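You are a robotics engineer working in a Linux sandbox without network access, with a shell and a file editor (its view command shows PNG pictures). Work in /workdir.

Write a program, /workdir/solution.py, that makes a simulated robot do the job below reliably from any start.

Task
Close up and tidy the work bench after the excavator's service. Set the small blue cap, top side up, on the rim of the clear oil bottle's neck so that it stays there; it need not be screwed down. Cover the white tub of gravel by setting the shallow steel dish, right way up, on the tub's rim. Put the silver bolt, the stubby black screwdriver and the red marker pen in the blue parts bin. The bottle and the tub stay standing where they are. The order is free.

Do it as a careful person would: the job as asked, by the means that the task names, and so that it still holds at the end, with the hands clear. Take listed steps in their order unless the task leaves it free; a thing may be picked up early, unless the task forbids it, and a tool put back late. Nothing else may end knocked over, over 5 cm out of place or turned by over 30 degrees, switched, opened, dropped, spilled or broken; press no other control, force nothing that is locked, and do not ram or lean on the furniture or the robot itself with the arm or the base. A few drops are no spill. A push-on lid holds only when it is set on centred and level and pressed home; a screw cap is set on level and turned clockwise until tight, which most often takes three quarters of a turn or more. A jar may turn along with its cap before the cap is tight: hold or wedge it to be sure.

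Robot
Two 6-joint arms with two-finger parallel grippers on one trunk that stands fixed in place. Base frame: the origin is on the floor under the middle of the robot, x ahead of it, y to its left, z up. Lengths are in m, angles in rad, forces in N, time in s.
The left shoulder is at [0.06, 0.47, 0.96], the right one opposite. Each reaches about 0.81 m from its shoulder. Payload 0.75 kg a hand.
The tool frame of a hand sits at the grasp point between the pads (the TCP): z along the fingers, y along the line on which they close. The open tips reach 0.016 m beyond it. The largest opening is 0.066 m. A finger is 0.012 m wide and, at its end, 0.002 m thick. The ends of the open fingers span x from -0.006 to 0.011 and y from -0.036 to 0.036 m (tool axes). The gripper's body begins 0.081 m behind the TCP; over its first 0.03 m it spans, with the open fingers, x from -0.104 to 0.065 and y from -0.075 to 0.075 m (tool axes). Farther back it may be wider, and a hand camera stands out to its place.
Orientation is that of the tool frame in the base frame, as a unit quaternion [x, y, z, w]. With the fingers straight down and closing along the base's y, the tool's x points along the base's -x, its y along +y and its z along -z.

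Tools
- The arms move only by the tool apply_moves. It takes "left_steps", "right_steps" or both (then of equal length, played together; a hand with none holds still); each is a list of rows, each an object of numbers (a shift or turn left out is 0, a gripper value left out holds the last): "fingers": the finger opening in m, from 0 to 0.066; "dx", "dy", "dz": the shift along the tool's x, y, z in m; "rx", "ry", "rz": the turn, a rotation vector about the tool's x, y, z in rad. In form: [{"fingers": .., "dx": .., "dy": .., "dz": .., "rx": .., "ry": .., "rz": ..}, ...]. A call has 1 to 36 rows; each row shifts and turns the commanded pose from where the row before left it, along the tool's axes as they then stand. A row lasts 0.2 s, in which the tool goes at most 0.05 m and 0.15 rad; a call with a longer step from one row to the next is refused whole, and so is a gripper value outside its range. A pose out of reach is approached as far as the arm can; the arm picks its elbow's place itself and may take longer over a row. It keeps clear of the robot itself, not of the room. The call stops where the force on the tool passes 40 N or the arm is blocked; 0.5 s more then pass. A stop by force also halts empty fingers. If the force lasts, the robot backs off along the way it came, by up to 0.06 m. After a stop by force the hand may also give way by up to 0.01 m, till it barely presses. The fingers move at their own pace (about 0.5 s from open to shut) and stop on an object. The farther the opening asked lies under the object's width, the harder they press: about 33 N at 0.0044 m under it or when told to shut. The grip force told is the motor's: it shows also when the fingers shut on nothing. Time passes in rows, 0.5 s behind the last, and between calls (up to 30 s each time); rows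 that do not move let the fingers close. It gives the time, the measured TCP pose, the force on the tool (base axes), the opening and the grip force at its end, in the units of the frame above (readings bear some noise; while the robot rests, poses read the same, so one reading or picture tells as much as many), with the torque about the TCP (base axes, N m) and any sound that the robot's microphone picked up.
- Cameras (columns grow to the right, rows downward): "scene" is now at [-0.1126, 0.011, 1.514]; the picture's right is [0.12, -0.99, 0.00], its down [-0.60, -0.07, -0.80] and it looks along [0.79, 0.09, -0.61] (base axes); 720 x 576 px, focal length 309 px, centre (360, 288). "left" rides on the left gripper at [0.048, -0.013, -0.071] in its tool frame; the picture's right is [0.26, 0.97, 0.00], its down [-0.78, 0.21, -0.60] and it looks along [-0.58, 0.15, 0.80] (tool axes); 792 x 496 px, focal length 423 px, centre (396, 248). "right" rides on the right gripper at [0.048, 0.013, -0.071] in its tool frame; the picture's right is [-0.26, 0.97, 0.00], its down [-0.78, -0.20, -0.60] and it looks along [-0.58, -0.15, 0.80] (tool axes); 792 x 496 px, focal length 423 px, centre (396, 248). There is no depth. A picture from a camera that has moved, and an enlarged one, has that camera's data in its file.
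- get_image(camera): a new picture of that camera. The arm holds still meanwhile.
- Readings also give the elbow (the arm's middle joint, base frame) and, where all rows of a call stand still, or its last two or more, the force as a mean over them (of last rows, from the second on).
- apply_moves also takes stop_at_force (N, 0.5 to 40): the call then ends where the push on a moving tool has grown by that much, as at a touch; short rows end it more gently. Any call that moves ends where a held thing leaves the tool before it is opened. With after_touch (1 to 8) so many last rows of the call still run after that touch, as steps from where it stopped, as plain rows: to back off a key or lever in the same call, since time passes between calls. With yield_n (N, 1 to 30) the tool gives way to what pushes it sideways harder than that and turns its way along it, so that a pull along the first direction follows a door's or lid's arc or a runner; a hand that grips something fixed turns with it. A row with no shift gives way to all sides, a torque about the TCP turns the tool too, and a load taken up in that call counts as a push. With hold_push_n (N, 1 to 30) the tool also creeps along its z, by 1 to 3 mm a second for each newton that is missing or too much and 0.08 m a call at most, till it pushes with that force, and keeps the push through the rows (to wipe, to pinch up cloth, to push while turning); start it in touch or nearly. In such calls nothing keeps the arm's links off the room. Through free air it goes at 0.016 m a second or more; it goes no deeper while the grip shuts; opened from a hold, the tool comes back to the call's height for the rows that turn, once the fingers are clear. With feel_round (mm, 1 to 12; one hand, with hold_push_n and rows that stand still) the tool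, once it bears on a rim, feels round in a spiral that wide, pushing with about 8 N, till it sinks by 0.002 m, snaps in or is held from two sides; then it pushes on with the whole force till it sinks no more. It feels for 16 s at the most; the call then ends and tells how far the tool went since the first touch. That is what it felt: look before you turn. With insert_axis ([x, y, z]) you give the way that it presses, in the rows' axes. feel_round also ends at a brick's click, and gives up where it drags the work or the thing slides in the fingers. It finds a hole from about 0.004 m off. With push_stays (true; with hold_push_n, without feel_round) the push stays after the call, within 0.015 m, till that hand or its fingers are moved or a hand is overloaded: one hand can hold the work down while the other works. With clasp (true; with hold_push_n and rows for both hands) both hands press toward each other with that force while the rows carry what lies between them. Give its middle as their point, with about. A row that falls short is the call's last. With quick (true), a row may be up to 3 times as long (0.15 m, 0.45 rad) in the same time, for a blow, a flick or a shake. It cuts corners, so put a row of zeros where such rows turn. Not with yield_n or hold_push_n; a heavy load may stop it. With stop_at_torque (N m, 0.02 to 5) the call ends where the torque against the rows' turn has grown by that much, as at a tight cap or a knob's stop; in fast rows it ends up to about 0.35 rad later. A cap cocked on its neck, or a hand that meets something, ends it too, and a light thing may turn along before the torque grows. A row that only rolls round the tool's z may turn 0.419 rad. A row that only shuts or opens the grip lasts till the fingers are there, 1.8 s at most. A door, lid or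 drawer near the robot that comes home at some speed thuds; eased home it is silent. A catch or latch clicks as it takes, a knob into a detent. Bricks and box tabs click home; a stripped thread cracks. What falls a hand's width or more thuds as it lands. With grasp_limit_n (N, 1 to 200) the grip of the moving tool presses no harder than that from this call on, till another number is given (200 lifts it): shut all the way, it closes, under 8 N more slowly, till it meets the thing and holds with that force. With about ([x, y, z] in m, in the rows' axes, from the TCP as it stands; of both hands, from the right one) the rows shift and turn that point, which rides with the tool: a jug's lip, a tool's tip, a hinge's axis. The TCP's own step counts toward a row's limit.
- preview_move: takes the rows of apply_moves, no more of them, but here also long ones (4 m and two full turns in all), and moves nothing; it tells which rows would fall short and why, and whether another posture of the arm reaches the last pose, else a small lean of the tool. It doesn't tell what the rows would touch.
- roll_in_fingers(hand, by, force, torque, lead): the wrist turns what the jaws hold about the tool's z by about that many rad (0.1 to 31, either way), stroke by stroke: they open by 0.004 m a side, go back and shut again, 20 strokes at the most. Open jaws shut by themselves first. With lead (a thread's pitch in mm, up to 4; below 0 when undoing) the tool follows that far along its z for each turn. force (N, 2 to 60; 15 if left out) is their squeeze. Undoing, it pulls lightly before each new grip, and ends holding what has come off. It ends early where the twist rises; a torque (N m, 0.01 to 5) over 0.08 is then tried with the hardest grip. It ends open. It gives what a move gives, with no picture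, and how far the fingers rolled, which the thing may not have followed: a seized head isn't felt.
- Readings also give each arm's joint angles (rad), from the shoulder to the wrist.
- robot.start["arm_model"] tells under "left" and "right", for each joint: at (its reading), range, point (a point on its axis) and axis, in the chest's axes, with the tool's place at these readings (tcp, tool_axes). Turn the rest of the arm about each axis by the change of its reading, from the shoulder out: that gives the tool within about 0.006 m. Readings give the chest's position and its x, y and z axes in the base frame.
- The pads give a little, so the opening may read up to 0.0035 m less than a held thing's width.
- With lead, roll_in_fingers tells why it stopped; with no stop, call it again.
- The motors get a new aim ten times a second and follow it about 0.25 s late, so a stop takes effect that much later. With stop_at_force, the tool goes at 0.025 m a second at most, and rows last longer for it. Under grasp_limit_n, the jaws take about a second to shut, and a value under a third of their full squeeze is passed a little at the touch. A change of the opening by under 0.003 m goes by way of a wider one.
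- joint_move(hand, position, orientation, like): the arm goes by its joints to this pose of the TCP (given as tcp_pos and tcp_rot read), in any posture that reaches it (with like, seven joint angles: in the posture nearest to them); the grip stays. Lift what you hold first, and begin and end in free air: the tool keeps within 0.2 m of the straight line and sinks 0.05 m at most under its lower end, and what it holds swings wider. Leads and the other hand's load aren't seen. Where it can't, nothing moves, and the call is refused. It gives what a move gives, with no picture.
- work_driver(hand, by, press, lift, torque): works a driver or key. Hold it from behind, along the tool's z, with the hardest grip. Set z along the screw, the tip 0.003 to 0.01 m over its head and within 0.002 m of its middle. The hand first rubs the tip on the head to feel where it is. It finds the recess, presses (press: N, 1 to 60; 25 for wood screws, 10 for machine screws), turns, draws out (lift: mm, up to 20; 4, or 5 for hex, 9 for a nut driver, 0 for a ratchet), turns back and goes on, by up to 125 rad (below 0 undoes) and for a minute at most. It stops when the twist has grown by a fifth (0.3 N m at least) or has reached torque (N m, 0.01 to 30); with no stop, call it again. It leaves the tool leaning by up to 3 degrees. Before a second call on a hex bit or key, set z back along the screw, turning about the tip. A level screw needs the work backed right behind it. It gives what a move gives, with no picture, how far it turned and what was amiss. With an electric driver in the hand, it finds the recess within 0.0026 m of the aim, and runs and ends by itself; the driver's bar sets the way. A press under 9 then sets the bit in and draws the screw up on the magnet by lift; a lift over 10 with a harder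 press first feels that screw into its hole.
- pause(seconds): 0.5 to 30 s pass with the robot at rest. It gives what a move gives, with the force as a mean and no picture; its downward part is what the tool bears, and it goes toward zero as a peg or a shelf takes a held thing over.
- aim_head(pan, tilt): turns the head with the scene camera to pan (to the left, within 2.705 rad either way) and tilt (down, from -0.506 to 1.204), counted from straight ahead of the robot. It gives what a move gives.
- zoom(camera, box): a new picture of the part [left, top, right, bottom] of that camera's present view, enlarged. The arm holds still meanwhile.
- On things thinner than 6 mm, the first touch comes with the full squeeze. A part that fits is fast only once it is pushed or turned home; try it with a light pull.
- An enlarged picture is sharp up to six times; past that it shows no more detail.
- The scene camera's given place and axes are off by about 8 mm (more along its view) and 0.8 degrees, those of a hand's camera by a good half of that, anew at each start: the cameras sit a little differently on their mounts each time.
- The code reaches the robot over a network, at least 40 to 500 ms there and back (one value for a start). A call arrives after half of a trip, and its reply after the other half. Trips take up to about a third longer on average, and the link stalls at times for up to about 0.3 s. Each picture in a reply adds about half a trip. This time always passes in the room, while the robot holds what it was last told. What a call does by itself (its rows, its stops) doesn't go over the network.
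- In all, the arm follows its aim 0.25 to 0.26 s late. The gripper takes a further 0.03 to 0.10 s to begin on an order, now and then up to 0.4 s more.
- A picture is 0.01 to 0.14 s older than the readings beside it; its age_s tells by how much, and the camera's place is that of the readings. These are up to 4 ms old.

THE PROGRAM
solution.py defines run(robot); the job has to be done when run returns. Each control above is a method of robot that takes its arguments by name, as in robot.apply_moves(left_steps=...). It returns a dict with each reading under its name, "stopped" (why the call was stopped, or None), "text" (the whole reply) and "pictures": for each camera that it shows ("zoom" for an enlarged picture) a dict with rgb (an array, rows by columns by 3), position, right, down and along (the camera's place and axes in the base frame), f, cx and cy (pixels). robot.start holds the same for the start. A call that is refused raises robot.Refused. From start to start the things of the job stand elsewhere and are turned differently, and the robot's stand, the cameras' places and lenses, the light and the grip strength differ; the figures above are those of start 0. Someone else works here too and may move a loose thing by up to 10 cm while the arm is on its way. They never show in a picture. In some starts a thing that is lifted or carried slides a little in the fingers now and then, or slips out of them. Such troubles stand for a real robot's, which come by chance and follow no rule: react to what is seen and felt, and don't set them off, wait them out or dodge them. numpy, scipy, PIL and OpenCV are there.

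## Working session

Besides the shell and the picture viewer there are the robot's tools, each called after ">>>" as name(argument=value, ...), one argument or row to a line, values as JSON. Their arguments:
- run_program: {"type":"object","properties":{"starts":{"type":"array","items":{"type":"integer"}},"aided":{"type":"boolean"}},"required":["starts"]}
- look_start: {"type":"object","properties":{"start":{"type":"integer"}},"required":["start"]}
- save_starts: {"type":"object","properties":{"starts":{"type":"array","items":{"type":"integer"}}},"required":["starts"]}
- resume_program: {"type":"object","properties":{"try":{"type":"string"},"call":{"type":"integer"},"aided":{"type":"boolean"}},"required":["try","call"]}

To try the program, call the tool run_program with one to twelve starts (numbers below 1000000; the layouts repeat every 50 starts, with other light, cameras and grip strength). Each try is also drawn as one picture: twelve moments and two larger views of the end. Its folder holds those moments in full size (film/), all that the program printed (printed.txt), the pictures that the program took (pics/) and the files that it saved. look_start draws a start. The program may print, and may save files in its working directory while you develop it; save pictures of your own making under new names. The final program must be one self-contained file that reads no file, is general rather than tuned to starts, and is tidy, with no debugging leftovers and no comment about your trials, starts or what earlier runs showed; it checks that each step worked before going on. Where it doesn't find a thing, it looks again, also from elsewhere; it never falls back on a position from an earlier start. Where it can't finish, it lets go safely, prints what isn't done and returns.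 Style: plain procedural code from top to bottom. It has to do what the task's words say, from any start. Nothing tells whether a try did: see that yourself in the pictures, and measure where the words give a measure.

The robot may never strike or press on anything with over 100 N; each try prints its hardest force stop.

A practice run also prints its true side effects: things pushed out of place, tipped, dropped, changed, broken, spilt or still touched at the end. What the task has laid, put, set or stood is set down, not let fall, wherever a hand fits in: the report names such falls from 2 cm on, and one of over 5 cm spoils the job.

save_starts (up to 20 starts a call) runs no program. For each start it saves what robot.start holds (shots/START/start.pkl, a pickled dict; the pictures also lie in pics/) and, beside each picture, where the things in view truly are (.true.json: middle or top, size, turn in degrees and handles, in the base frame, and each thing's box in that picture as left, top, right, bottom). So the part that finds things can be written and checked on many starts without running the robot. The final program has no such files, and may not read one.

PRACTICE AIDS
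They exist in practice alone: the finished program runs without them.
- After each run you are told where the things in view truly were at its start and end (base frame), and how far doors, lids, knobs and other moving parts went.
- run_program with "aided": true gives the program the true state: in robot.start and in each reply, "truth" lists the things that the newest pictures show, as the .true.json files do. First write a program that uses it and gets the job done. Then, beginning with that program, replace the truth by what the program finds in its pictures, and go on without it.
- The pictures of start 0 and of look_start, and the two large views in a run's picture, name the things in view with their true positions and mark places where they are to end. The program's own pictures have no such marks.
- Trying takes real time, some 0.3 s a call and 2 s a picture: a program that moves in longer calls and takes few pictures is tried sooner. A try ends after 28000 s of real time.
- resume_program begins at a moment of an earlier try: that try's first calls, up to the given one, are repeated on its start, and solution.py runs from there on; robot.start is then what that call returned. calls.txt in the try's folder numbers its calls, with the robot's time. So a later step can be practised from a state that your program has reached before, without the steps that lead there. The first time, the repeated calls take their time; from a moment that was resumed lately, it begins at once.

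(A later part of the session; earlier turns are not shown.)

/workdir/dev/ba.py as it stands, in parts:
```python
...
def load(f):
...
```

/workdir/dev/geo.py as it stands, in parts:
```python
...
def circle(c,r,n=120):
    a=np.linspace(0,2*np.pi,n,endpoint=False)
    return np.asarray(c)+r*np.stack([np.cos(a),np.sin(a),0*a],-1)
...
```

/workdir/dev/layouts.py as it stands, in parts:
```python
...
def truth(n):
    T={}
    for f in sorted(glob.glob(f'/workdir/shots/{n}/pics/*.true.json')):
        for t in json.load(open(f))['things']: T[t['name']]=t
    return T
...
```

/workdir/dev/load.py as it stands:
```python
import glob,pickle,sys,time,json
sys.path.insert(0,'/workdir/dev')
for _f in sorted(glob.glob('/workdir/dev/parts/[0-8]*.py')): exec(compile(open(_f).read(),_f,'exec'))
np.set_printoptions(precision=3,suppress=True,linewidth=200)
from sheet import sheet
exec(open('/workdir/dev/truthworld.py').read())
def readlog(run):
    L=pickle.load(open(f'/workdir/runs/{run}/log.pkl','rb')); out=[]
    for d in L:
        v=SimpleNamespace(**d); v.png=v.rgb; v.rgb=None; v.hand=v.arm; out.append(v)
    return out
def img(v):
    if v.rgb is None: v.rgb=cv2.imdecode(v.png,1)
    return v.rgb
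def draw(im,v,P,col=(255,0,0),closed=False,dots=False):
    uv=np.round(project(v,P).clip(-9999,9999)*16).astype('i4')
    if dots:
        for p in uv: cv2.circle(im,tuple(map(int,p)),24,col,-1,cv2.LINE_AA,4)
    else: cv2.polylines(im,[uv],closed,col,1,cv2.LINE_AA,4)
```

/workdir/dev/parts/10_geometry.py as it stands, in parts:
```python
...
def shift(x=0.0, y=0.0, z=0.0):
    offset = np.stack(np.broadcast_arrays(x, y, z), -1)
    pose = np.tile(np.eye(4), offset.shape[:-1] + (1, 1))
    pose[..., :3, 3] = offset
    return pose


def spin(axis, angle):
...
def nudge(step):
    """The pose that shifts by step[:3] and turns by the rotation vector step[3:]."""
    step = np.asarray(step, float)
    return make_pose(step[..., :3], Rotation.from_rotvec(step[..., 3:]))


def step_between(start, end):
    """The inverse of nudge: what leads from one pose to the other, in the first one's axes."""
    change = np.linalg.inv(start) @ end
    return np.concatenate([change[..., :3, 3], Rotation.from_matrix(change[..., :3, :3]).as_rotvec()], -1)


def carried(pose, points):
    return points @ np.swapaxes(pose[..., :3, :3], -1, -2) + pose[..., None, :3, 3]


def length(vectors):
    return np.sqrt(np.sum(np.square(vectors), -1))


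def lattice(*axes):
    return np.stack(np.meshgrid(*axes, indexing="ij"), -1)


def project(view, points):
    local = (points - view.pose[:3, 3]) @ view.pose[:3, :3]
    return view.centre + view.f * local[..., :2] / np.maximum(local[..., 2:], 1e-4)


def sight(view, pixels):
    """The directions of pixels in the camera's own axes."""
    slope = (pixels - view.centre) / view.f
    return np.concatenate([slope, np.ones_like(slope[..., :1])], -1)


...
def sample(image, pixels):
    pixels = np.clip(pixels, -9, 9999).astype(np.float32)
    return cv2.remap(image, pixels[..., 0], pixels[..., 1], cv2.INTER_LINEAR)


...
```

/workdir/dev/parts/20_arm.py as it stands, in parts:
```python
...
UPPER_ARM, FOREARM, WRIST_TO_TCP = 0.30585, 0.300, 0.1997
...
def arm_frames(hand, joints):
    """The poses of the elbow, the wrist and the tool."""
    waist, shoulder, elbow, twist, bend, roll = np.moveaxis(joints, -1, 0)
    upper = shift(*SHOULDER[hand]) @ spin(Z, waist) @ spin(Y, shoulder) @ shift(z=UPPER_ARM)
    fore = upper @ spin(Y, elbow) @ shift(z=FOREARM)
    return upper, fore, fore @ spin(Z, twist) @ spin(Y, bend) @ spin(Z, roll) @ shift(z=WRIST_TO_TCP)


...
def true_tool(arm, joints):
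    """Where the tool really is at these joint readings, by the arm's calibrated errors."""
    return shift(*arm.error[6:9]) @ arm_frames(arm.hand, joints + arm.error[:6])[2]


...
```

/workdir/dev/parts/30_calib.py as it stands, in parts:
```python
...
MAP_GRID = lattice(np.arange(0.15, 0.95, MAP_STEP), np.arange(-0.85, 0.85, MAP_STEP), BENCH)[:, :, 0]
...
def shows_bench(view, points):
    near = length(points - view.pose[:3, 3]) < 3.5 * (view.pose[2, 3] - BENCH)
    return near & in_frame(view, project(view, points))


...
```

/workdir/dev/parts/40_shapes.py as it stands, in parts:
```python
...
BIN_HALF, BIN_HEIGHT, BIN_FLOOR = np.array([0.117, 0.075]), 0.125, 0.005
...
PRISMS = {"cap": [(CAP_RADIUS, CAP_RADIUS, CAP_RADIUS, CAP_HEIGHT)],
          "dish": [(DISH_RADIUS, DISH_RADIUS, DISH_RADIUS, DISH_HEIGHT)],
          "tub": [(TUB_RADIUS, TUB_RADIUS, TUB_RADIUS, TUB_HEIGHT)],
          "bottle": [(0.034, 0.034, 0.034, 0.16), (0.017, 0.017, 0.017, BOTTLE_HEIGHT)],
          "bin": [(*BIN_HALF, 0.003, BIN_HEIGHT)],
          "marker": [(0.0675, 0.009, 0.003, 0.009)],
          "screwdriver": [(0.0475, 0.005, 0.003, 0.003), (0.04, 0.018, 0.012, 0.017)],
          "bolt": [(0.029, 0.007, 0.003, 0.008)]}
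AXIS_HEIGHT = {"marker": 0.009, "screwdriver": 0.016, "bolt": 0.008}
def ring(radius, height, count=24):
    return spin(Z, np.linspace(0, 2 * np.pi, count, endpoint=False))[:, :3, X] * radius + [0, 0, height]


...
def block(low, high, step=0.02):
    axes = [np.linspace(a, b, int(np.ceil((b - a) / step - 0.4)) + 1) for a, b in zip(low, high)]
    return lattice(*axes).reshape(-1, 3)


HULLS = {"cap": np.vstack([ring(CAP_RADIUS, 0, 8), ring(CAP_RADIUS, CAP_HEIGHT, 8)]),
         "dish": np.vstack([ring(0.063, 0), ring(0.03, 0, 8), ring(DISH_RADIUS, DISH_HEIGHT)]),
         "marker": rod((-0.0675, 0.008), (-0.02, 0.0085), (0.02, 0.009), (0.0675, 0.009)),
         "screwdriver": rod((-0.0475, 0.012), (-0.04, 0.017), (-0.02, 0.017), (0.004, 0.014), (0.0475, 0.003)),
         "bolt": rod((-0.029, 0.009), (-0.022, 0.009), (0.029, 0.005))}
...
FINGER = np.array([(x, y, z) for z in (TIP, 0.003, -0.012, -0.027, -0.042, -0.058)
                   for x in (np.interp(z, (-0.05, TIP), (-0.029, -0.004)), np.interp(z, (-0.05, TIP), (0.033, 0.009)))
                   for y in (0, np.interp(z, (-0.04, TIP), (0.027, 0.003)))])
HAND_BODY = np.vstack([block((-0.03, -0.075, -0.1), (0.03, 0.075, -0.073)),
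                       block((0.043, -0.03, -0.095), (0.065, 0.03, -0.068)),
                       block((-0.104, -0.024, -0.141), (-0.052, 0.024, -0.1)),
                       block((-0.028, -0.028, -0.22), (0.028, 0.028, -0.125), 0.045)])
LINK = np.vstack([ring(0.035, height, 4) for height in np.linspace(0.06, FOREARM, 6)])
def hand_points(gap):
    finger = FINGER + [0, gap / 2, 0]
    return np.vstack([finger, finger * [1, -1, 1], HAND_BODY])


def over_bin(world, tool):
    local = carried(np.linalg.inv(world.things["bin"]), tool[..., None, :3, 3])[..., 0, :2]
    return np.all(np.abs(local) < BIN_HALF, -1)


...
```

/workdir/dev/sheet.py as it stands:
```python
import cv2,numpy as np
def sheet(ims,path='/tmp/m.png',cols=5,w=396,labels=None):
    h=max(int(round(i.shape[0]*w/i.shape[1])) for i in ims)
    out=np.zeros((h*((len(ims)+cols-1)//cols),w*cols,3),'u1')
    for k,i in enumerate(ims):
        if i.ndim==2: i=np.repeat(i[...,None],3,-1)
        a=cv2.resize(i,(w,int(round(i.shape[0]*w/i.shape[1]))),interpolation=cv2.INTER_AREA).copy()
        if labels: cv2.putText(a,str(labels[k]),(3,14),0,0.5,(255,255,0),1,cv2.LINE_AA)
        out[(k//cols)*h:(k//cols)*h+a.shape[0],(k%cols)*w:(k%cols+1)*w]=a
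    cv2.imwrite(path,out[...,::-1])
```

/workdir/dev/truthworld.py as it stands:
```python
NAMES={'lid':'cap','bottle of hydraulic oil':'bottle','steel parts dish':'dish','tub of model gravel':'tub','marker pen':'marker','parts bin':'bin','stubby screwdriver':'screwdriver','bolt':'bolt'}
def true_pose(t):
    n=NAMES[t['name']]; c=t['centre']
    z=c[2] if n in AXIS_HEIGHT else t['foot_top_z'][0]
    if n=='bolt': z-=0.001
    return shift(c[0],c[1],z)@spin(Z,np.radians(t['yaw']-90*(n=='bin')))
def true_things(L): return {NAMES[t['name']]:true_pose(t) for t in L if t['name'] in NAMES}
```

View /tmp/m2.png

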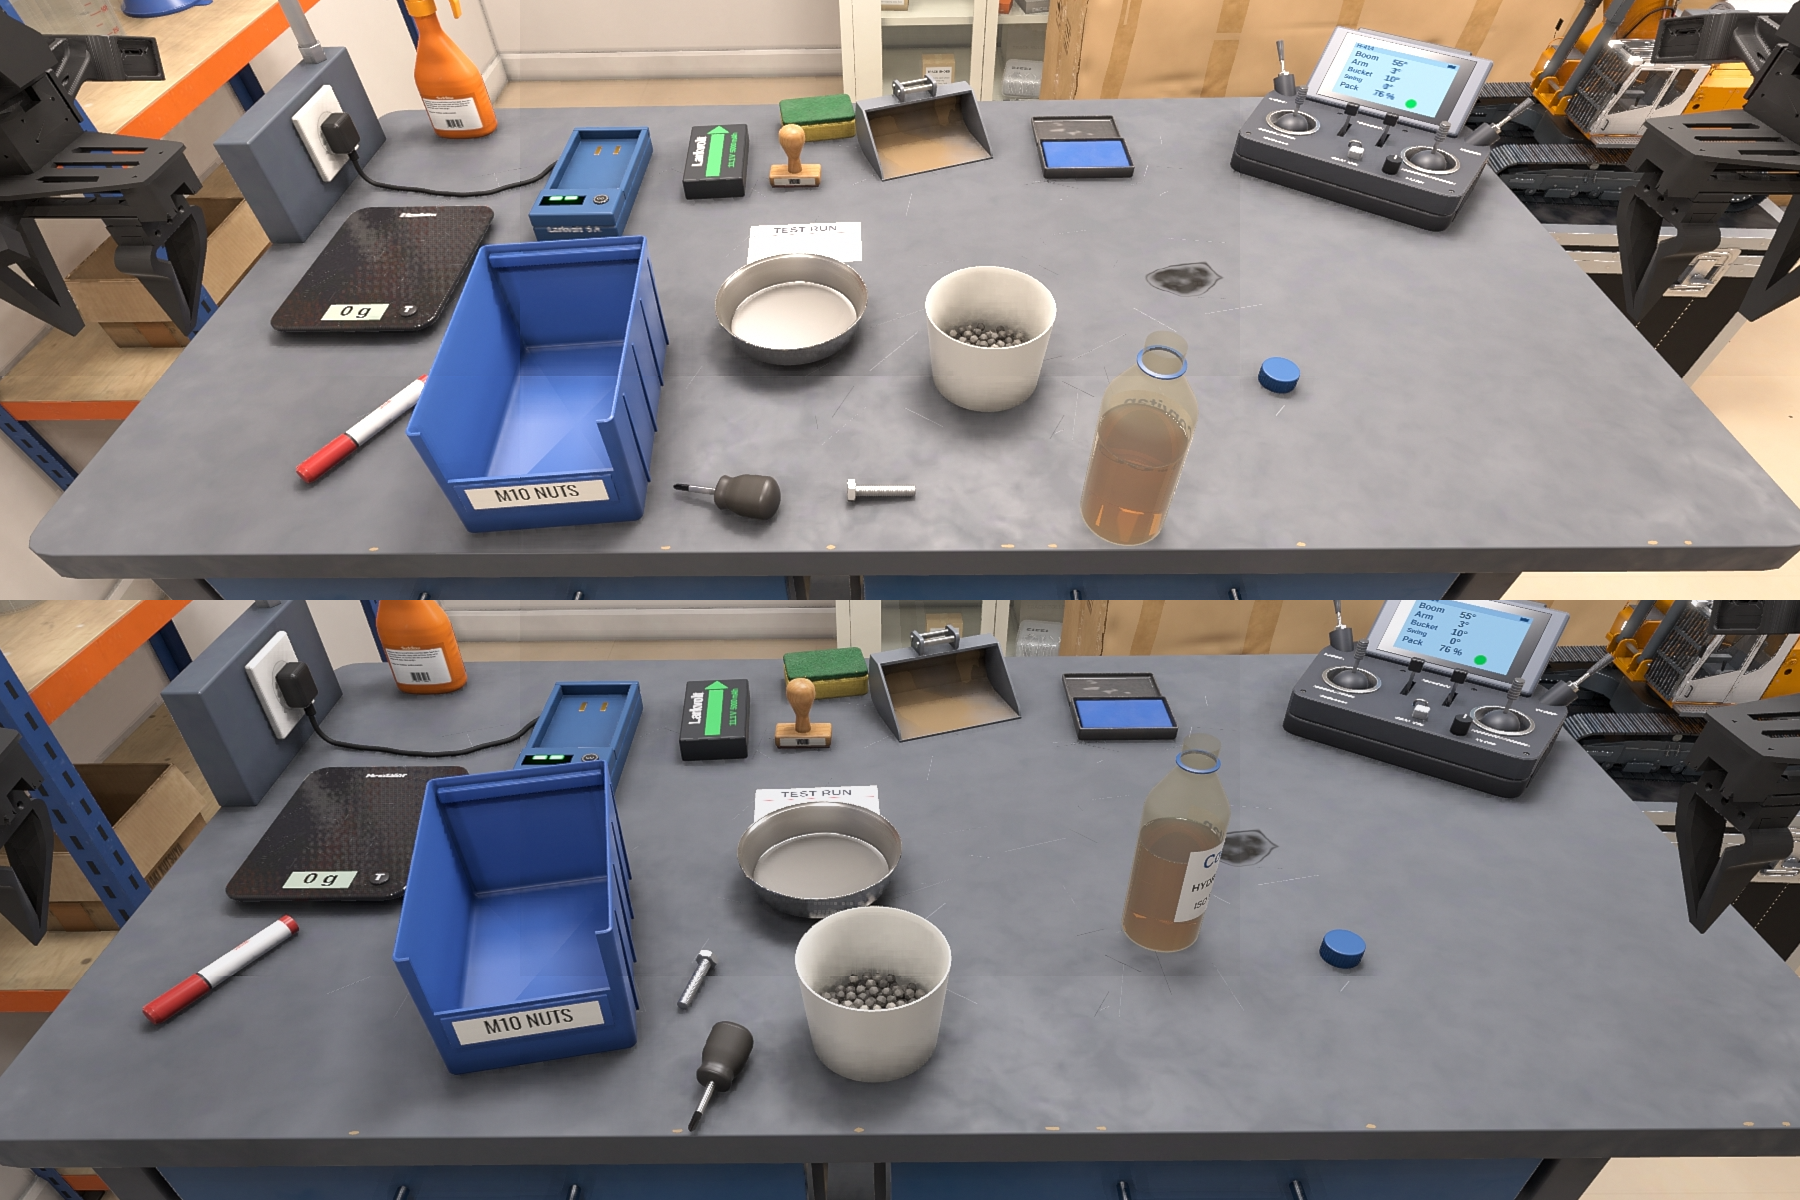

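View /tmp/m.png

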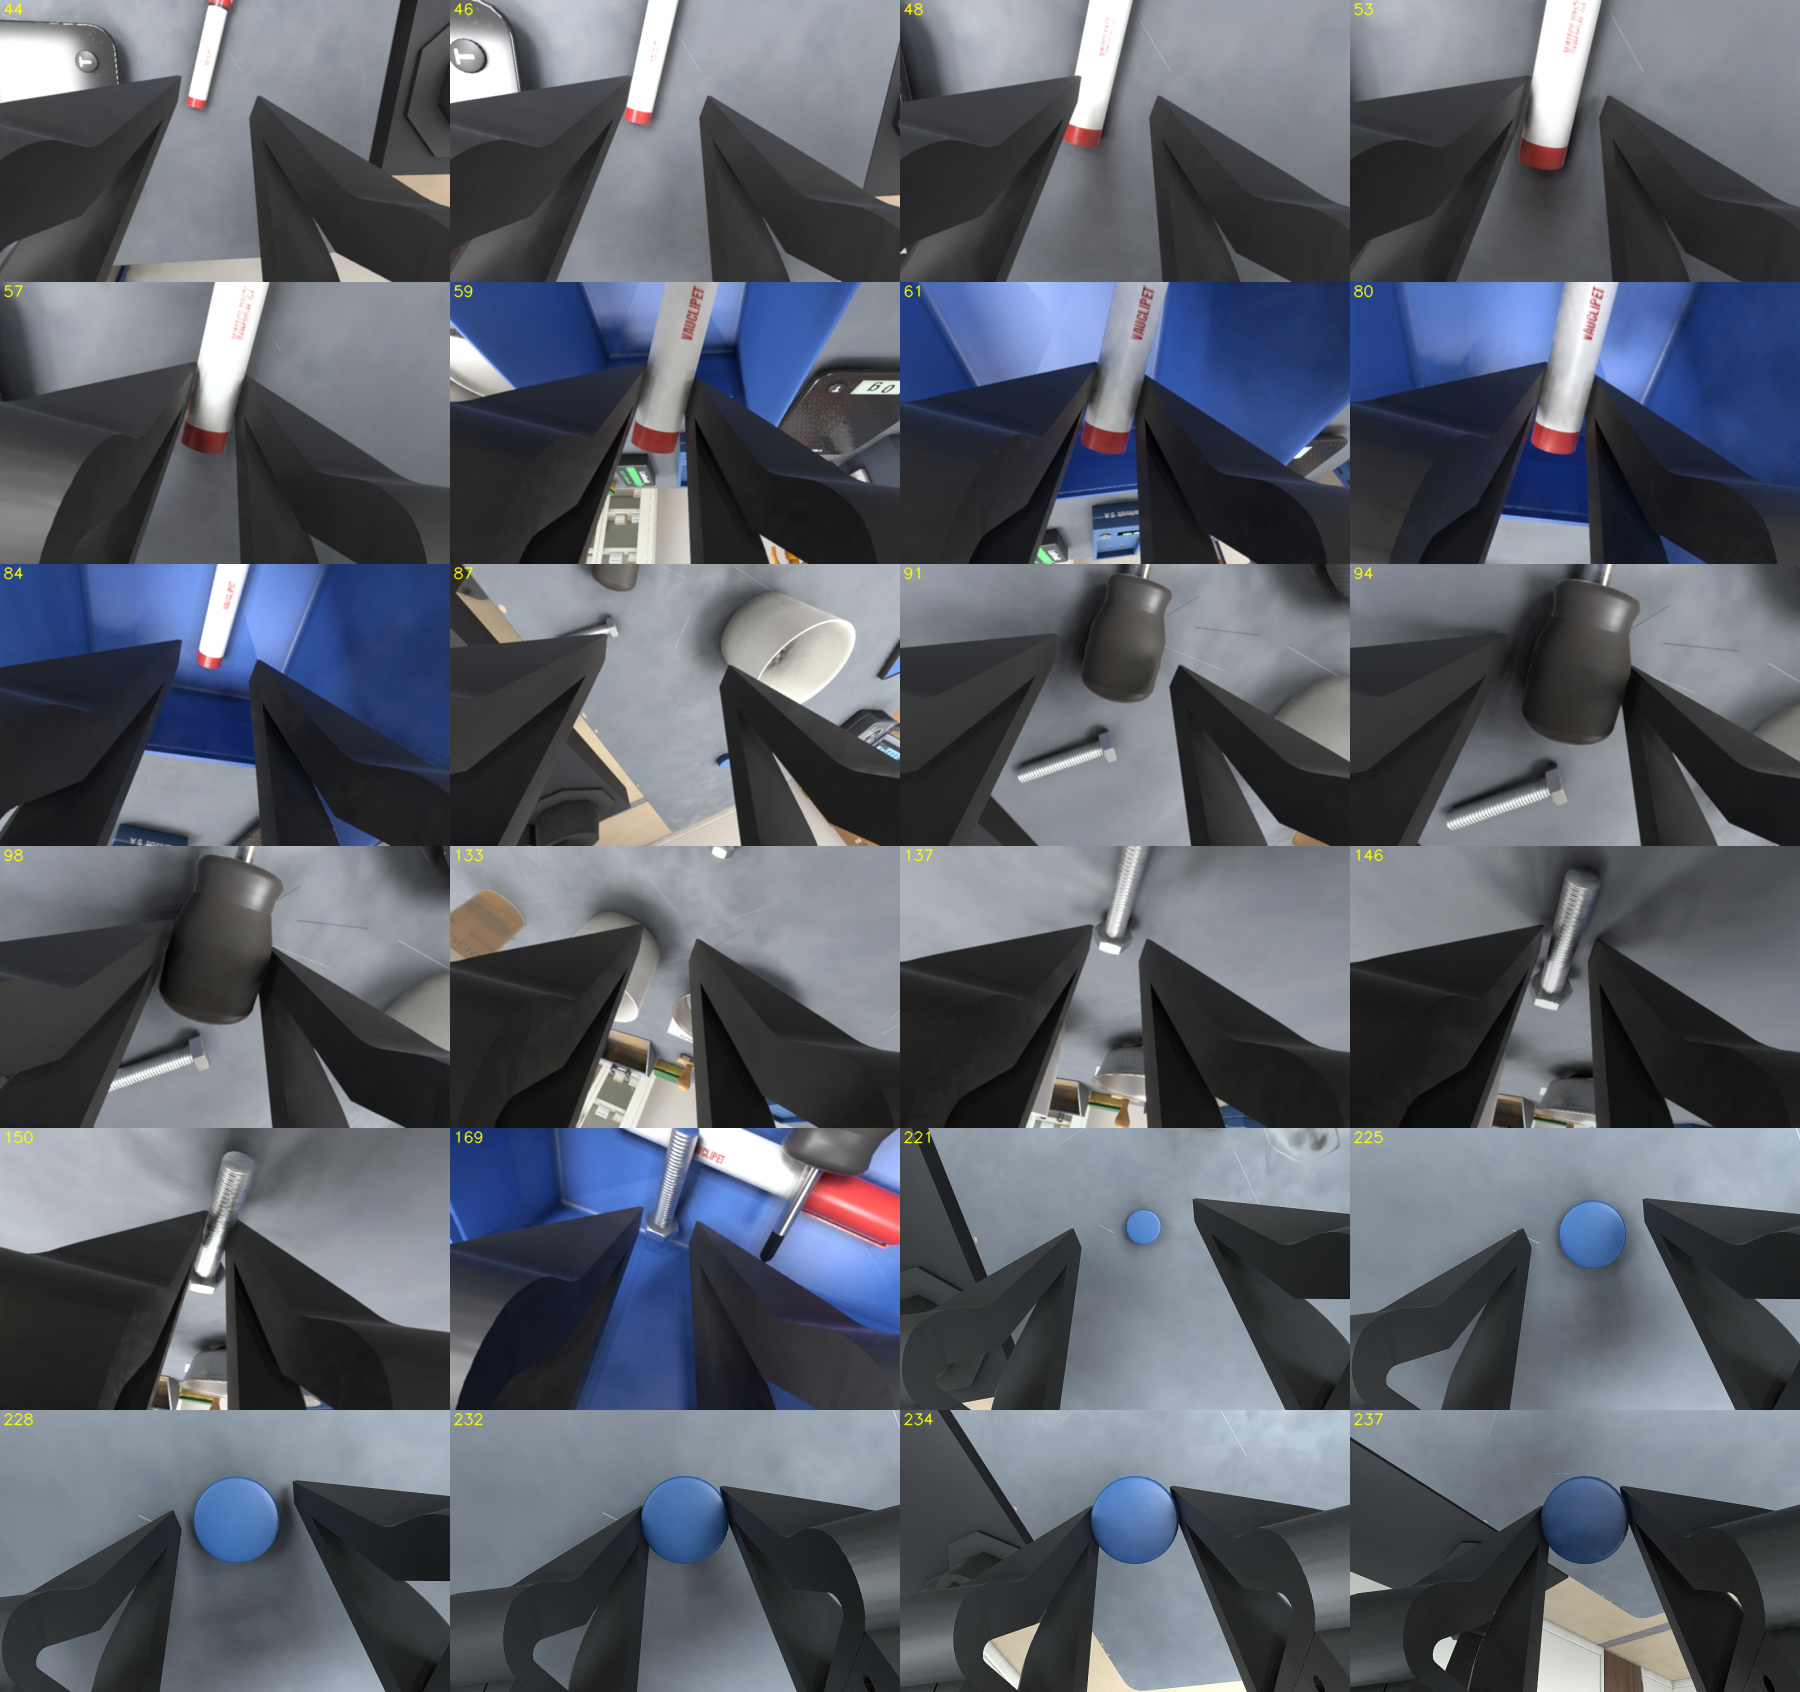

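```bash
cd /workdir
cat > dev/parts/50_see.py <<'E'
# ---------------------------------------------------------------- finding things in pictures
# A thing is known by its outline and by spots of colour, given here in millimetres. A guessed pose
# is scored by how well both fit a picture; parts that are hidden count neither for nor against it.

BLUE, RED, AMBER, DARK, LIGHT, GREY, PLAIN = range(2, 9)
UNDECIDED = 0.3


def hoop(height, radius, faces=(90, -90), count=20):
    """A round edge: points, tangents and the normals of its two faces, tilted up by these degrees."""
    outward = ring(1, 0, count)
    normals = [outward * np.cos(tilt) + [0, 0, np.sin(tilt)] for tilt in np.radians(faces)]
    return np.stack([ring(radius / 1000, height / 1000, count), np.cross([0, 0, 1], outward), *normals], 1)


def crease(start, end, faces=((0, 0, 1), (0, 0, -1)), count=5):
    """A straight edge, in the same form as a hoop."""
    points = np.linspace(start, end, 2 * count + 1)[1::2] / 1000
    along = np.subtract(end, start) / length(np.subtract(end, start))
    return np.stack(np.broadcast_arrays(points, along, *np.array(faces)), 1)


def looks(edges, flanks, spots, lying=False):
    """Flanks are (height, radius, height, radius, count); spots are (colour, x, y, z, radius)."""
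    sides = [(*point, (r1 - r0) / (h1 - h0)) for h0, r0, h1, r1, count in flanks
             for point in np.linspace((h0, r0), (h1, r1), count) / 1000]
    return SimpleNamespace(edges=np.vstack(edges).astype(np.float32), sides=np.float32(sides).reshape(-1, 3),
                           colours=np.array(spots)[:, 0].astype(int), spots=np.float32(spots)[:, 1:] / 1000,
                           frame=spin(Y, np.pi / 2 * lying))


def bin_looks(a=116.5, b=74, a0=111, b0=67.5, top=125):
    down = (0, 0, -1)
    edges = [crease((-a, -b, top), (-a, b, top), count=8), crease((a0, -55, 70), (a0, 55, 70))]
    for side in (1, -1):
        edges += [crease((-a, side * b, top), (a, side * b, top), count=14),
                  crease((-a0, side * b0, 0), (a0, side * b0, 0), (down, (0, side, 0)), 8),
                  crease((side * a0, -b0, 0), (side * a0, b0, 0), (down, (side, 0, 0)))]
        edges += [crease((end * a0, side * b0, 0), (end * a, side * b, top), ((end, 0, 0), (0, side, 0)))
                  for end in (1, -1)]
    spots = [(BLUE, x, y, z, 0) for x in (-95, -30, 30, 90) for y, z in ((-62, 100), (62, 100), (-55, 25), (55, 25))]
    return looks(edges, [], spots)


TOP, BOTTOM = (0, 90), (0, -90)
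LOOKS = {
    "bin": bin_looks(),
    "tub": looks([hoop(85, 58.25, count=40), hoop(0, 50, BOTTOM, 24)], [(10, 51, 75, 57, 5)],
                 [(LIGHT, 0, 0, height, 52) for height in (30, 50, 70)] + [(GREY, 0, 0, 85, 0)]),
    "dish": looks([hoop(42, 74.7, count=48), hoop(12, 60, (155, 155), 20), hoop(10, 65, BOTTOM, 12)], [],
                  [(GREY, x, y, 30, 0) for x, y in ((25, 0), (-25, 0), (0, 25), (0, -25))]),
    "bottle": looks([hoop(171.8, 17.1, count=24), hoop(188, 14, count=8), hoop(0, 33.5, BOTTOM, 12)],
                    [(10, 34, 120, 34, 6)],
                    [(BLUE, *point, 0) for point in ring(15.8, 172, 6)] + [(AMBER, 0, 0, h, 30) for h in (10, 85)]),
    "cap": looks([hoop(16, 16.6, TOP, 28), hoop(0, 17, BOTTOM, 28)], [(4, 17, 12, 17, 2)],
                 [(BLUE, *point, 0) for point in ring(10, 16, 5)] + [(BLUE, 0, 0, 6, 16)]),
    "marker": looks([hoop(-67.5, 7.5, BOTTOM, 10), hoop(-60, 8.5, (0, 0), 10), hoop(19.5, 8.7, (0, 0), 10),
                     hoop(67.5, 8, TOP, 10)], [(-56, 8.5, 14, 8.5, 9), (26, 9, 62, 9, 5)],
                    [(RED, 0, 0, place, 8.5) for place in (-64, 28, 42, 58)]
                    + [(GREY, 0, 0, place, 8.5) for place in (-52, -30, -10, 10)], lying=True),
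    "screwdriver": looks([hoop(-47, 13, BOTTOM, 14), hoop(4.5, 13, TOP, 14)],
                         [(-41, 17.2, -22, 17.8, 5), (-16, 16.5, -8, 14, 3), (12, 3, 42, 3, 5)],
                         [(DARK, 0, 0, place, 13) for place in (-40, -30, -20, -10, 0)], lying=True),
    "bolt": looks([hoop(-29, 8.5, BOTTOM, 12), hoop(-22.5, 8.5, TOP, 12), hoop(29, 4.3, TOP, 8)],
                  [(-16, 4.7, 26, 4.7, 9)],
                  [(LIGHT, 0, 0, place, 0) for place in (-10, 5, 20)]
                  + [(PLAIN, 7, y, place, 0) for y in (-17, 17) for place in (0, 20)], lying=True)}


def ramp(values, low, high):
    return np.clip((values - low) / (high - low), 0, 1)


def bench_colour(view):
    """The logarithm of the bench top's colour in this view; most of what it shows there is bare."""
    points = MAP_GRID[100:400:4, 150:-150:4]
    pixels = project(view, points)
    colours = np.log(sample(view.rgb, pixels)[shows_bench(view, points)] + 8.0)
    colours = colours[(np.ptp(colours, axis=1) < 0.45) & (colours.mean(1) > 4.2)]
    return np.median(colours, 0) if len(colours) > 150 else None


def features(view, level):
    """Maps of edge direction and of the colours, from the picture shrunk by 2 ** (level / 2)."""
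    if level not in view.maps:
        scale = 2 ** (-level / 2)
        small = cv2.resize(view.rgb, None, fx=scale, fy=scale, interpolation=cv2.INTER_AREA)
        colour = np.log(cv2.GaussianBlur(small.astype(np.float32), (0, 0), 0.6) + 8) - np.float32(view.bench)
        across, down = cv2.Sobel(colour, -1, 1, 0) / 8, cv2.Sobel(colour, -1, 0, 1) / 8
        xx, yy, xy = (cv2.transform(product, np.ones((1, 3)) / 3)
                      for product in (across * across, down * down, across * down))
        energy = xx + yy
        norm = np.sqrt((energy + 1e-7) * (cv2.dilate(energy, np.ones((5, 5))) + 0.025 ** 2))
        red, green, blue = cv2.split(colour)
        light = (red + green + blue) / 3
        grey = 1 - ramp(np.maximum(np.abs(blue - red), np.abs(red - green)), 0.25, 0.5)
        view.maps[level] = [
            (xx - yy) / norm, 2 * xy / norm,
            ramp(blue - red, 0.15, 0.5), ramp(red - np.maximum(green, blue), 0.3, 0.6),
            ramp(red - blue, 0.15, 0.4), ramp(-light, 0.1, 0.4) * (1 - ramp(blue - red, 0.2, 0.5)),
            ramp(light - cv2.blur(light, (15, 15)) + np.clip(light, -0.1, 0.15), -0.05, 0.15) * grey,
            grey * ramp(light, -0.7, -0.35), 1 - ramp(np.sqrt(energy), 0.025, 0.07)]
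    return view.maps[level]


def solid_points(name):
    if name == "bin":
        return lattice(BIN_HALF[X] * np.array([-1, 1]), BIN_HALF[Y] * np.array([-1, 1]), (0, BIN_HEIGHT)).reshape(-1, 3)
    if name in ("tub", "bottle"):
        return np.vstack([ring(radius, height) for radius, _, _, top in PRISMS[name] for height in (0, top)])
    return HULLS[name]


def screen(world, view, name):
    """For each fourth pixel, how far away the nearest arm part or other thing is."""
    solids = [carried(pose, solid_points(other)) for other, pose in world.things.items()
              if other != name and not (other == "bin" and view.arm and over_bin(world, view.pose, 0.05))]
    for hand, (joints, gap) in view.postures.items():
        arm = world.arms[hand]
        tool = true_tool(arm, joints)
        finger = FINGER + [0, gap / 2, 0]
        solids += [carried(tool, finger), carried(tool, finger * [1, -1, 1])]
        if arm is not view.arm:
            solids += [carried(tool, part) for part in HAND_PARTS]
            solids += [carried(frame @ shift(z=-FOREARM), LINK) for frame in arm_frames(hand, joints + arm.error[:6])[:2]]
    depth = np.full((view.rgb.shape[0] // 4, view.rgb.shape[1] // 4), 9, np.float32)
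    for distance, index in sorted(((length(points.mean(0) - view.pose[:3, 3]), index)
                                   for index, points in enumerate(solids)), reverse=True):
        ahead = solids[index][(solids[index] - view.pose[:3, 3]) @ view.pose[:3, Z] > 0.004]
        if len(ahead) > 2:
            corners = np.clip(project(view, ahead) / 4, -9999, 9999).round().astype(np.int32)
            cv2.fillConvexPoly(depth, cv2.convexHull(corners), float(distance))
    return cv2.copyMakeBorder(cv2.erode(depth, np.ones((3, 3)))[1:-1, 1:-1], 1, 1, 1, 1, cv2.BORDER_CONSTANT, value=0)


def evidence(name, view, depth, poses, grain, edges=True):
    """How well each pose fits the view (above 0 is in favour), and what share of the thing is in sight."""
    model = LOOKS[name]
    local = (np.linalg.inv(view.pose) @ poses @ model.frame).astype(np.float32)
    eye = -np.einsum("nij,ni->nj", local[:, :3, :3], local[:, :3, 3])
    away = np.maximum(length(eye[:, :2]), 1e-3)[:, None, None]
    toward = eye[:, None] * np.float32([1, 1, 0]) / away
    level = int(np.clip(round(2 * np.log2(grain * view.f / np.median(length(eye)))), 0, 8))
    maps = features(view, level)

    def lookup(points):
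        seen = carried(local, points)
        pixels = np.float32(view.centre) + np.float32(view.f) * seen[..., :2] / np.maximum(seen[..., 2:], 1e-3)
        return seen, (pixels + 0.5) * 2 ** (-level / 2) - 0.5, sample(depth, pixels / 4 - 0.4) > length(seen)

    _, pixels, visible = lookup(model.spots[:, :3] + toward * model.spots[:, 3:])
    fit = np.zeros(visible.shape)
    for colour in set(model.colours):
        fit[:, model.colours == colour] = sample(maps[colour], pixels[:, model.colours == colour])
    colour_score = np.mean((fit - 0.5) * visible, 1)
    if not edges:
        return colour_score, visible.mean(1), None
    points, tangents = (np.broadcast_to(model.edges[:, k], (len(poses), len(model.edges), 3)) for k in (0, 1))
    facing = np.maximum(*(eye @ model.edges[:, k].T - np.sum(model.edges[:, 0] * model.edges[:, k], 1)
                          for k in (2, 3))) > 0
    height, radius, slope = model.sides.T[..., None]
    lean = np.clip((radius + slope * (eye[:, None, 2:] - height)) / away, -1, 1)
    upward = np.float32([0, 0, 1])
    for side in (1, -1):
        outward = lean * toward + side * np.sqrt(1 - lean ** 2) * np.cross(upward, toward)
        points = np.concatenate([points, outward * radius + upward * height], 1)
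        tangents = np.concatenate([tangents, outward * slope + upward], 1)
        facing = np.concatenate([facing, np.abs(lean[..., 0]) < 1], 1)
    seen, pixels, visible = lookup(points)
    tangents = tangents @ np.swapaxes(local[:, :3, :3], 1, 2)
    u, v = (tangents[..., k] * seen[..., Z] - tangents[..., Z] * seen[..., k] for k in (X, Y))
    fit = -(sample(maps[0], pixels) * (u * u - v * v) + sample(maps[1], pixels) * 2 * u * v) / (u * u + v * v + 1e-12)
    share = (visible & facing) / np.maximum(facing.sum(1, keepdims=True), 1)
    DEBUG[:] = [pixels, level, fit, visible & facing, points]
    return colour_score, share.sum(1), np.sum((np.maximum(fit, 0) - UNDECIDED) * share, 1)


DEBUG = []


def score(name, sights, poses, grain):
    total = np.zeros(len(poses))
    for view, depth in sights:
        colour, _, outline = evidence(name, view, depth, poses, grain)
        total += outline + 0.5 * colour
    return total


def refine(world, name, sights, pose, spread, grains=(0.003, 0.0015, 0.0008), pivot=np.eye(4)):
    """The best pose near this one; spread is how far it may be off, in the axes of the pivot."""
    spread = np.array(spread, float)
    step, width = np.zeros(6), spread.copy()
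    back = np.linalg.inv(pivot)
    for grain in grains:
        for _ in range(3):
            steps = step + width * world.random.normal(size=(160, 6)) * (np.arange(160) > 0)[:, None]
            fit = score(name, sights, pose @ pivot @ nudge(steps) @ back, grain)
            fit -= 0.004 * np.sum((steps / (spread + 1e-9)) ** 2, 1)
            best = steps[np.argsort(-fit)[:12]]
            step, width = best[:4].mean(0), 0.7 * best.std(0) + 0.3 * width
    return pose @ pivot @ nudge(step) @ back


E
python - <<'E'
p='/workdir/dev/parts/40_shapes.py'; s=open(p).read()
a=s.index("HAND_BODY = np.vstack"); b=s.index("LINK =")
s=s[:a]+'''HAND_PARTS = [block((-0.03, -0.075, -0.1), (0.03, 0.075, -0.073)),
              block((0.043, -0.03, -0.095), (0.065, 0.03, -0.068)),
              block((-0.104, -0.024, -0.141), (-0.052, 0.024, -0.1)),
              block((-0.028, -0.028, -0.22), (0.028, 0.028, -0.125), 0.045)]
'''+s[b:]
s=s.replace("[1, -1, 1], HAND_BODY])","[1, -1, 1], *HAND_PARTS])")
s=s.replace("def over_bin(world, tool):","def over_bin(world, tool, margin=0.0):").replace("np.abs(local) < BIN_HALF, -1)","np.abs(local) < BIN_HALF + margin, -1)")
open(p,'w').write(s)
E
cat >> dev/load.py <<'E'
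def rebuild(L,v,base=None):
    """a world and a usable view for log entry v"""
    arms={h:SimpleNamespace(hand=h,error=a['error'],mount=a['mount'],joints=a['joints'],gap=a['gap'],load=a['load'],load_pose=a['load_pose']) for h,a in v.arms.items()}
    w=SimpleNamespace(arms=arms,things=true_things(v.truth.values()),random=np.random.default_rng(0))
    img(v); v.arm=arms[v.hand] if v.hand else None; v.maps={}
    v.postures={h:(a.joints,a.gap) for h,a in arms.items()}
    v.bench=bench_colour(v)
    if v.bench is None: v.bench=base if base is not None else np.log(np.full(3,120.))
    return w
def overlay(im,name,v,depth,pose,grain=0.0008):
    c,sh,o=evidence(name,v,depth,pose[None],grain); px,level,fit,vis,_=DEBUG
    px=(px[0]+.5)*2**(level/2)-.5
    for p,f,ok in zip(px,fit[0],vis[0]):
        if ok: cv2.circle(im,tuple(map(int,np.round(p*16))),20,(0,255,0) if f>0.5 else (255,255,0) if f>0.25 else (255,0,0),-1,cv2.LINE_AA,4)
    return c[0],sh[0],o[0],px[vis[0]]
def crop(im,px,pad=12):
    lo,hi=px.min(0)-pad,px.max(0)+pad; n=int((hi-lo).max()); return cv2.getRectSubPix(im,(n,n),tuple(map(float,np.round((lo+hi)/2))))
def big(im,w): return cv2.resize(im,(w,w),interpolation=cv2.INTER_CUBIC)
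E
cat > dev/fit1.py <<'E'
exec(open('/workdir/dev/load.py').read())
ims=[]; lab=[]
for r in ('011_start4','011_start19','011_start8'):
    L=readlog(r); v=L[0]; w=rebuild(L,v)
    for n in LOOKS:
        t0=time.time(); d=screen(w,v,n)
        p=refine(w,n,[(v,d)],w.things[n],[.005,.005,0,0,0,.03*(n in AXIS_HEIGHT or n=='bin')])
        im=v.rgb.copy(); c,sh,o,px=overlay(im,n,v,d,p)
        print(r,n,(p-w.things[n])[:2,3]*1000,'%.1f col %.2f share %.2f out %.2f  %.2fs'%(np.degrees(step_between(w.things[n],p)[5]),c,sh,o,time.time()-t0))
        ims.append(big(crop(im,px),330))
sheet(ims,cols=6,w=330)
E
python dev/fit1.py
```

```text
011_start4 bin [-4.172  0.679] 0.8 col 0.40 share 1.00 out 0.24  12.19s
011_start4 tub [-1.256 -0.408] -0.0 col -0.06 share 1.00 out 0.39  0.03s
011_start4 dish [-2.873  0.63 ] 0.0 col 0.50 share 1.00 out 0.19  0.04s
011_start4 bottle [-1.538 -0.38 ] 0.0 col -0.04 share 1.00 out 0.22  0.11s
011_start4 cap [-2.595 -1.214] 0.0 col 0.50 share 1.00 out 0.41  0.04s
011_start4 marker [-2.526 -0.135] -0.4 col 0.44 share 0.83 out 0.27  0.04s
011_start4 screwdriver [-4.553 -0.726] 4.2 col 0.50 share 1.00 out 0.17  0.04s
011_start4 bolt [-2.482 -0.775] -1.6 col 0.50 share 1.00 out 0.15  0.03s
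011_start19 bin [10.117  1.438] -0.4 col 0.44 share 1.00 out 0.33  0.69s
011_start19 tub [10.906 -0.812] 0.0 col -0.02 share 1.00 out 0.40  0.10s
011_start19 dish [10.344 -1.058] 0.0 col 0.50 share 1.00 out 0.24  0.03s
011_start19 bottle [11.394 -3.127] 0.0 col 0.02 share 1.00 out 0.25  0.03s
011_start19 cap [ 8.604 -2.756] 0.0 col 0.50 share 1.00 out 0.41  0.03s
011_start19 marker [12.802  0.875] -0.4 col 0.50 share 1.00 out 0.37  0.03s
011_start19 screwdriver [ 3.863 -1.074] -1.0 col 0.50 share 1.00 out 0.09  0.03s
011_start19 bolt [ 3.603 -1.444] 2.0 col 0.49 share 1.00 out 0.11  0.03s
011_start8 bin [-3.665  0.463] 0.3 col 0.50 share 1.00 out 0.28  0.48s
011_start8 tub [0.639 2.505] 0.0 col -0.10 share 1.00 out 0.43  0.10s
011_start8 dish [-1.153  2.688] -0.0 col 0.50 share 1.00 out 0.28  0.03s
011_start8 bottle [0.674 2.286] 0.0 col 0.07 share 1.00 out 0.17  0.02s
011_start8 cap [1.722 2.748] 0.0 col 0.50 share 1.00 out 0.42  0.03s
011_start8 marker [-0.524  1.103] 1.0 col 0.50 share 1.00 out 0.39  0.03s
011_start8 screwdriver [-2.3  1.6] 3.7 col 0.46 share 1.00 out 0.08  0.03s
011_start8 bolt [2.134 7.543] -2.0 col 0.50 share 1.00 out 0.11  0.03s
```

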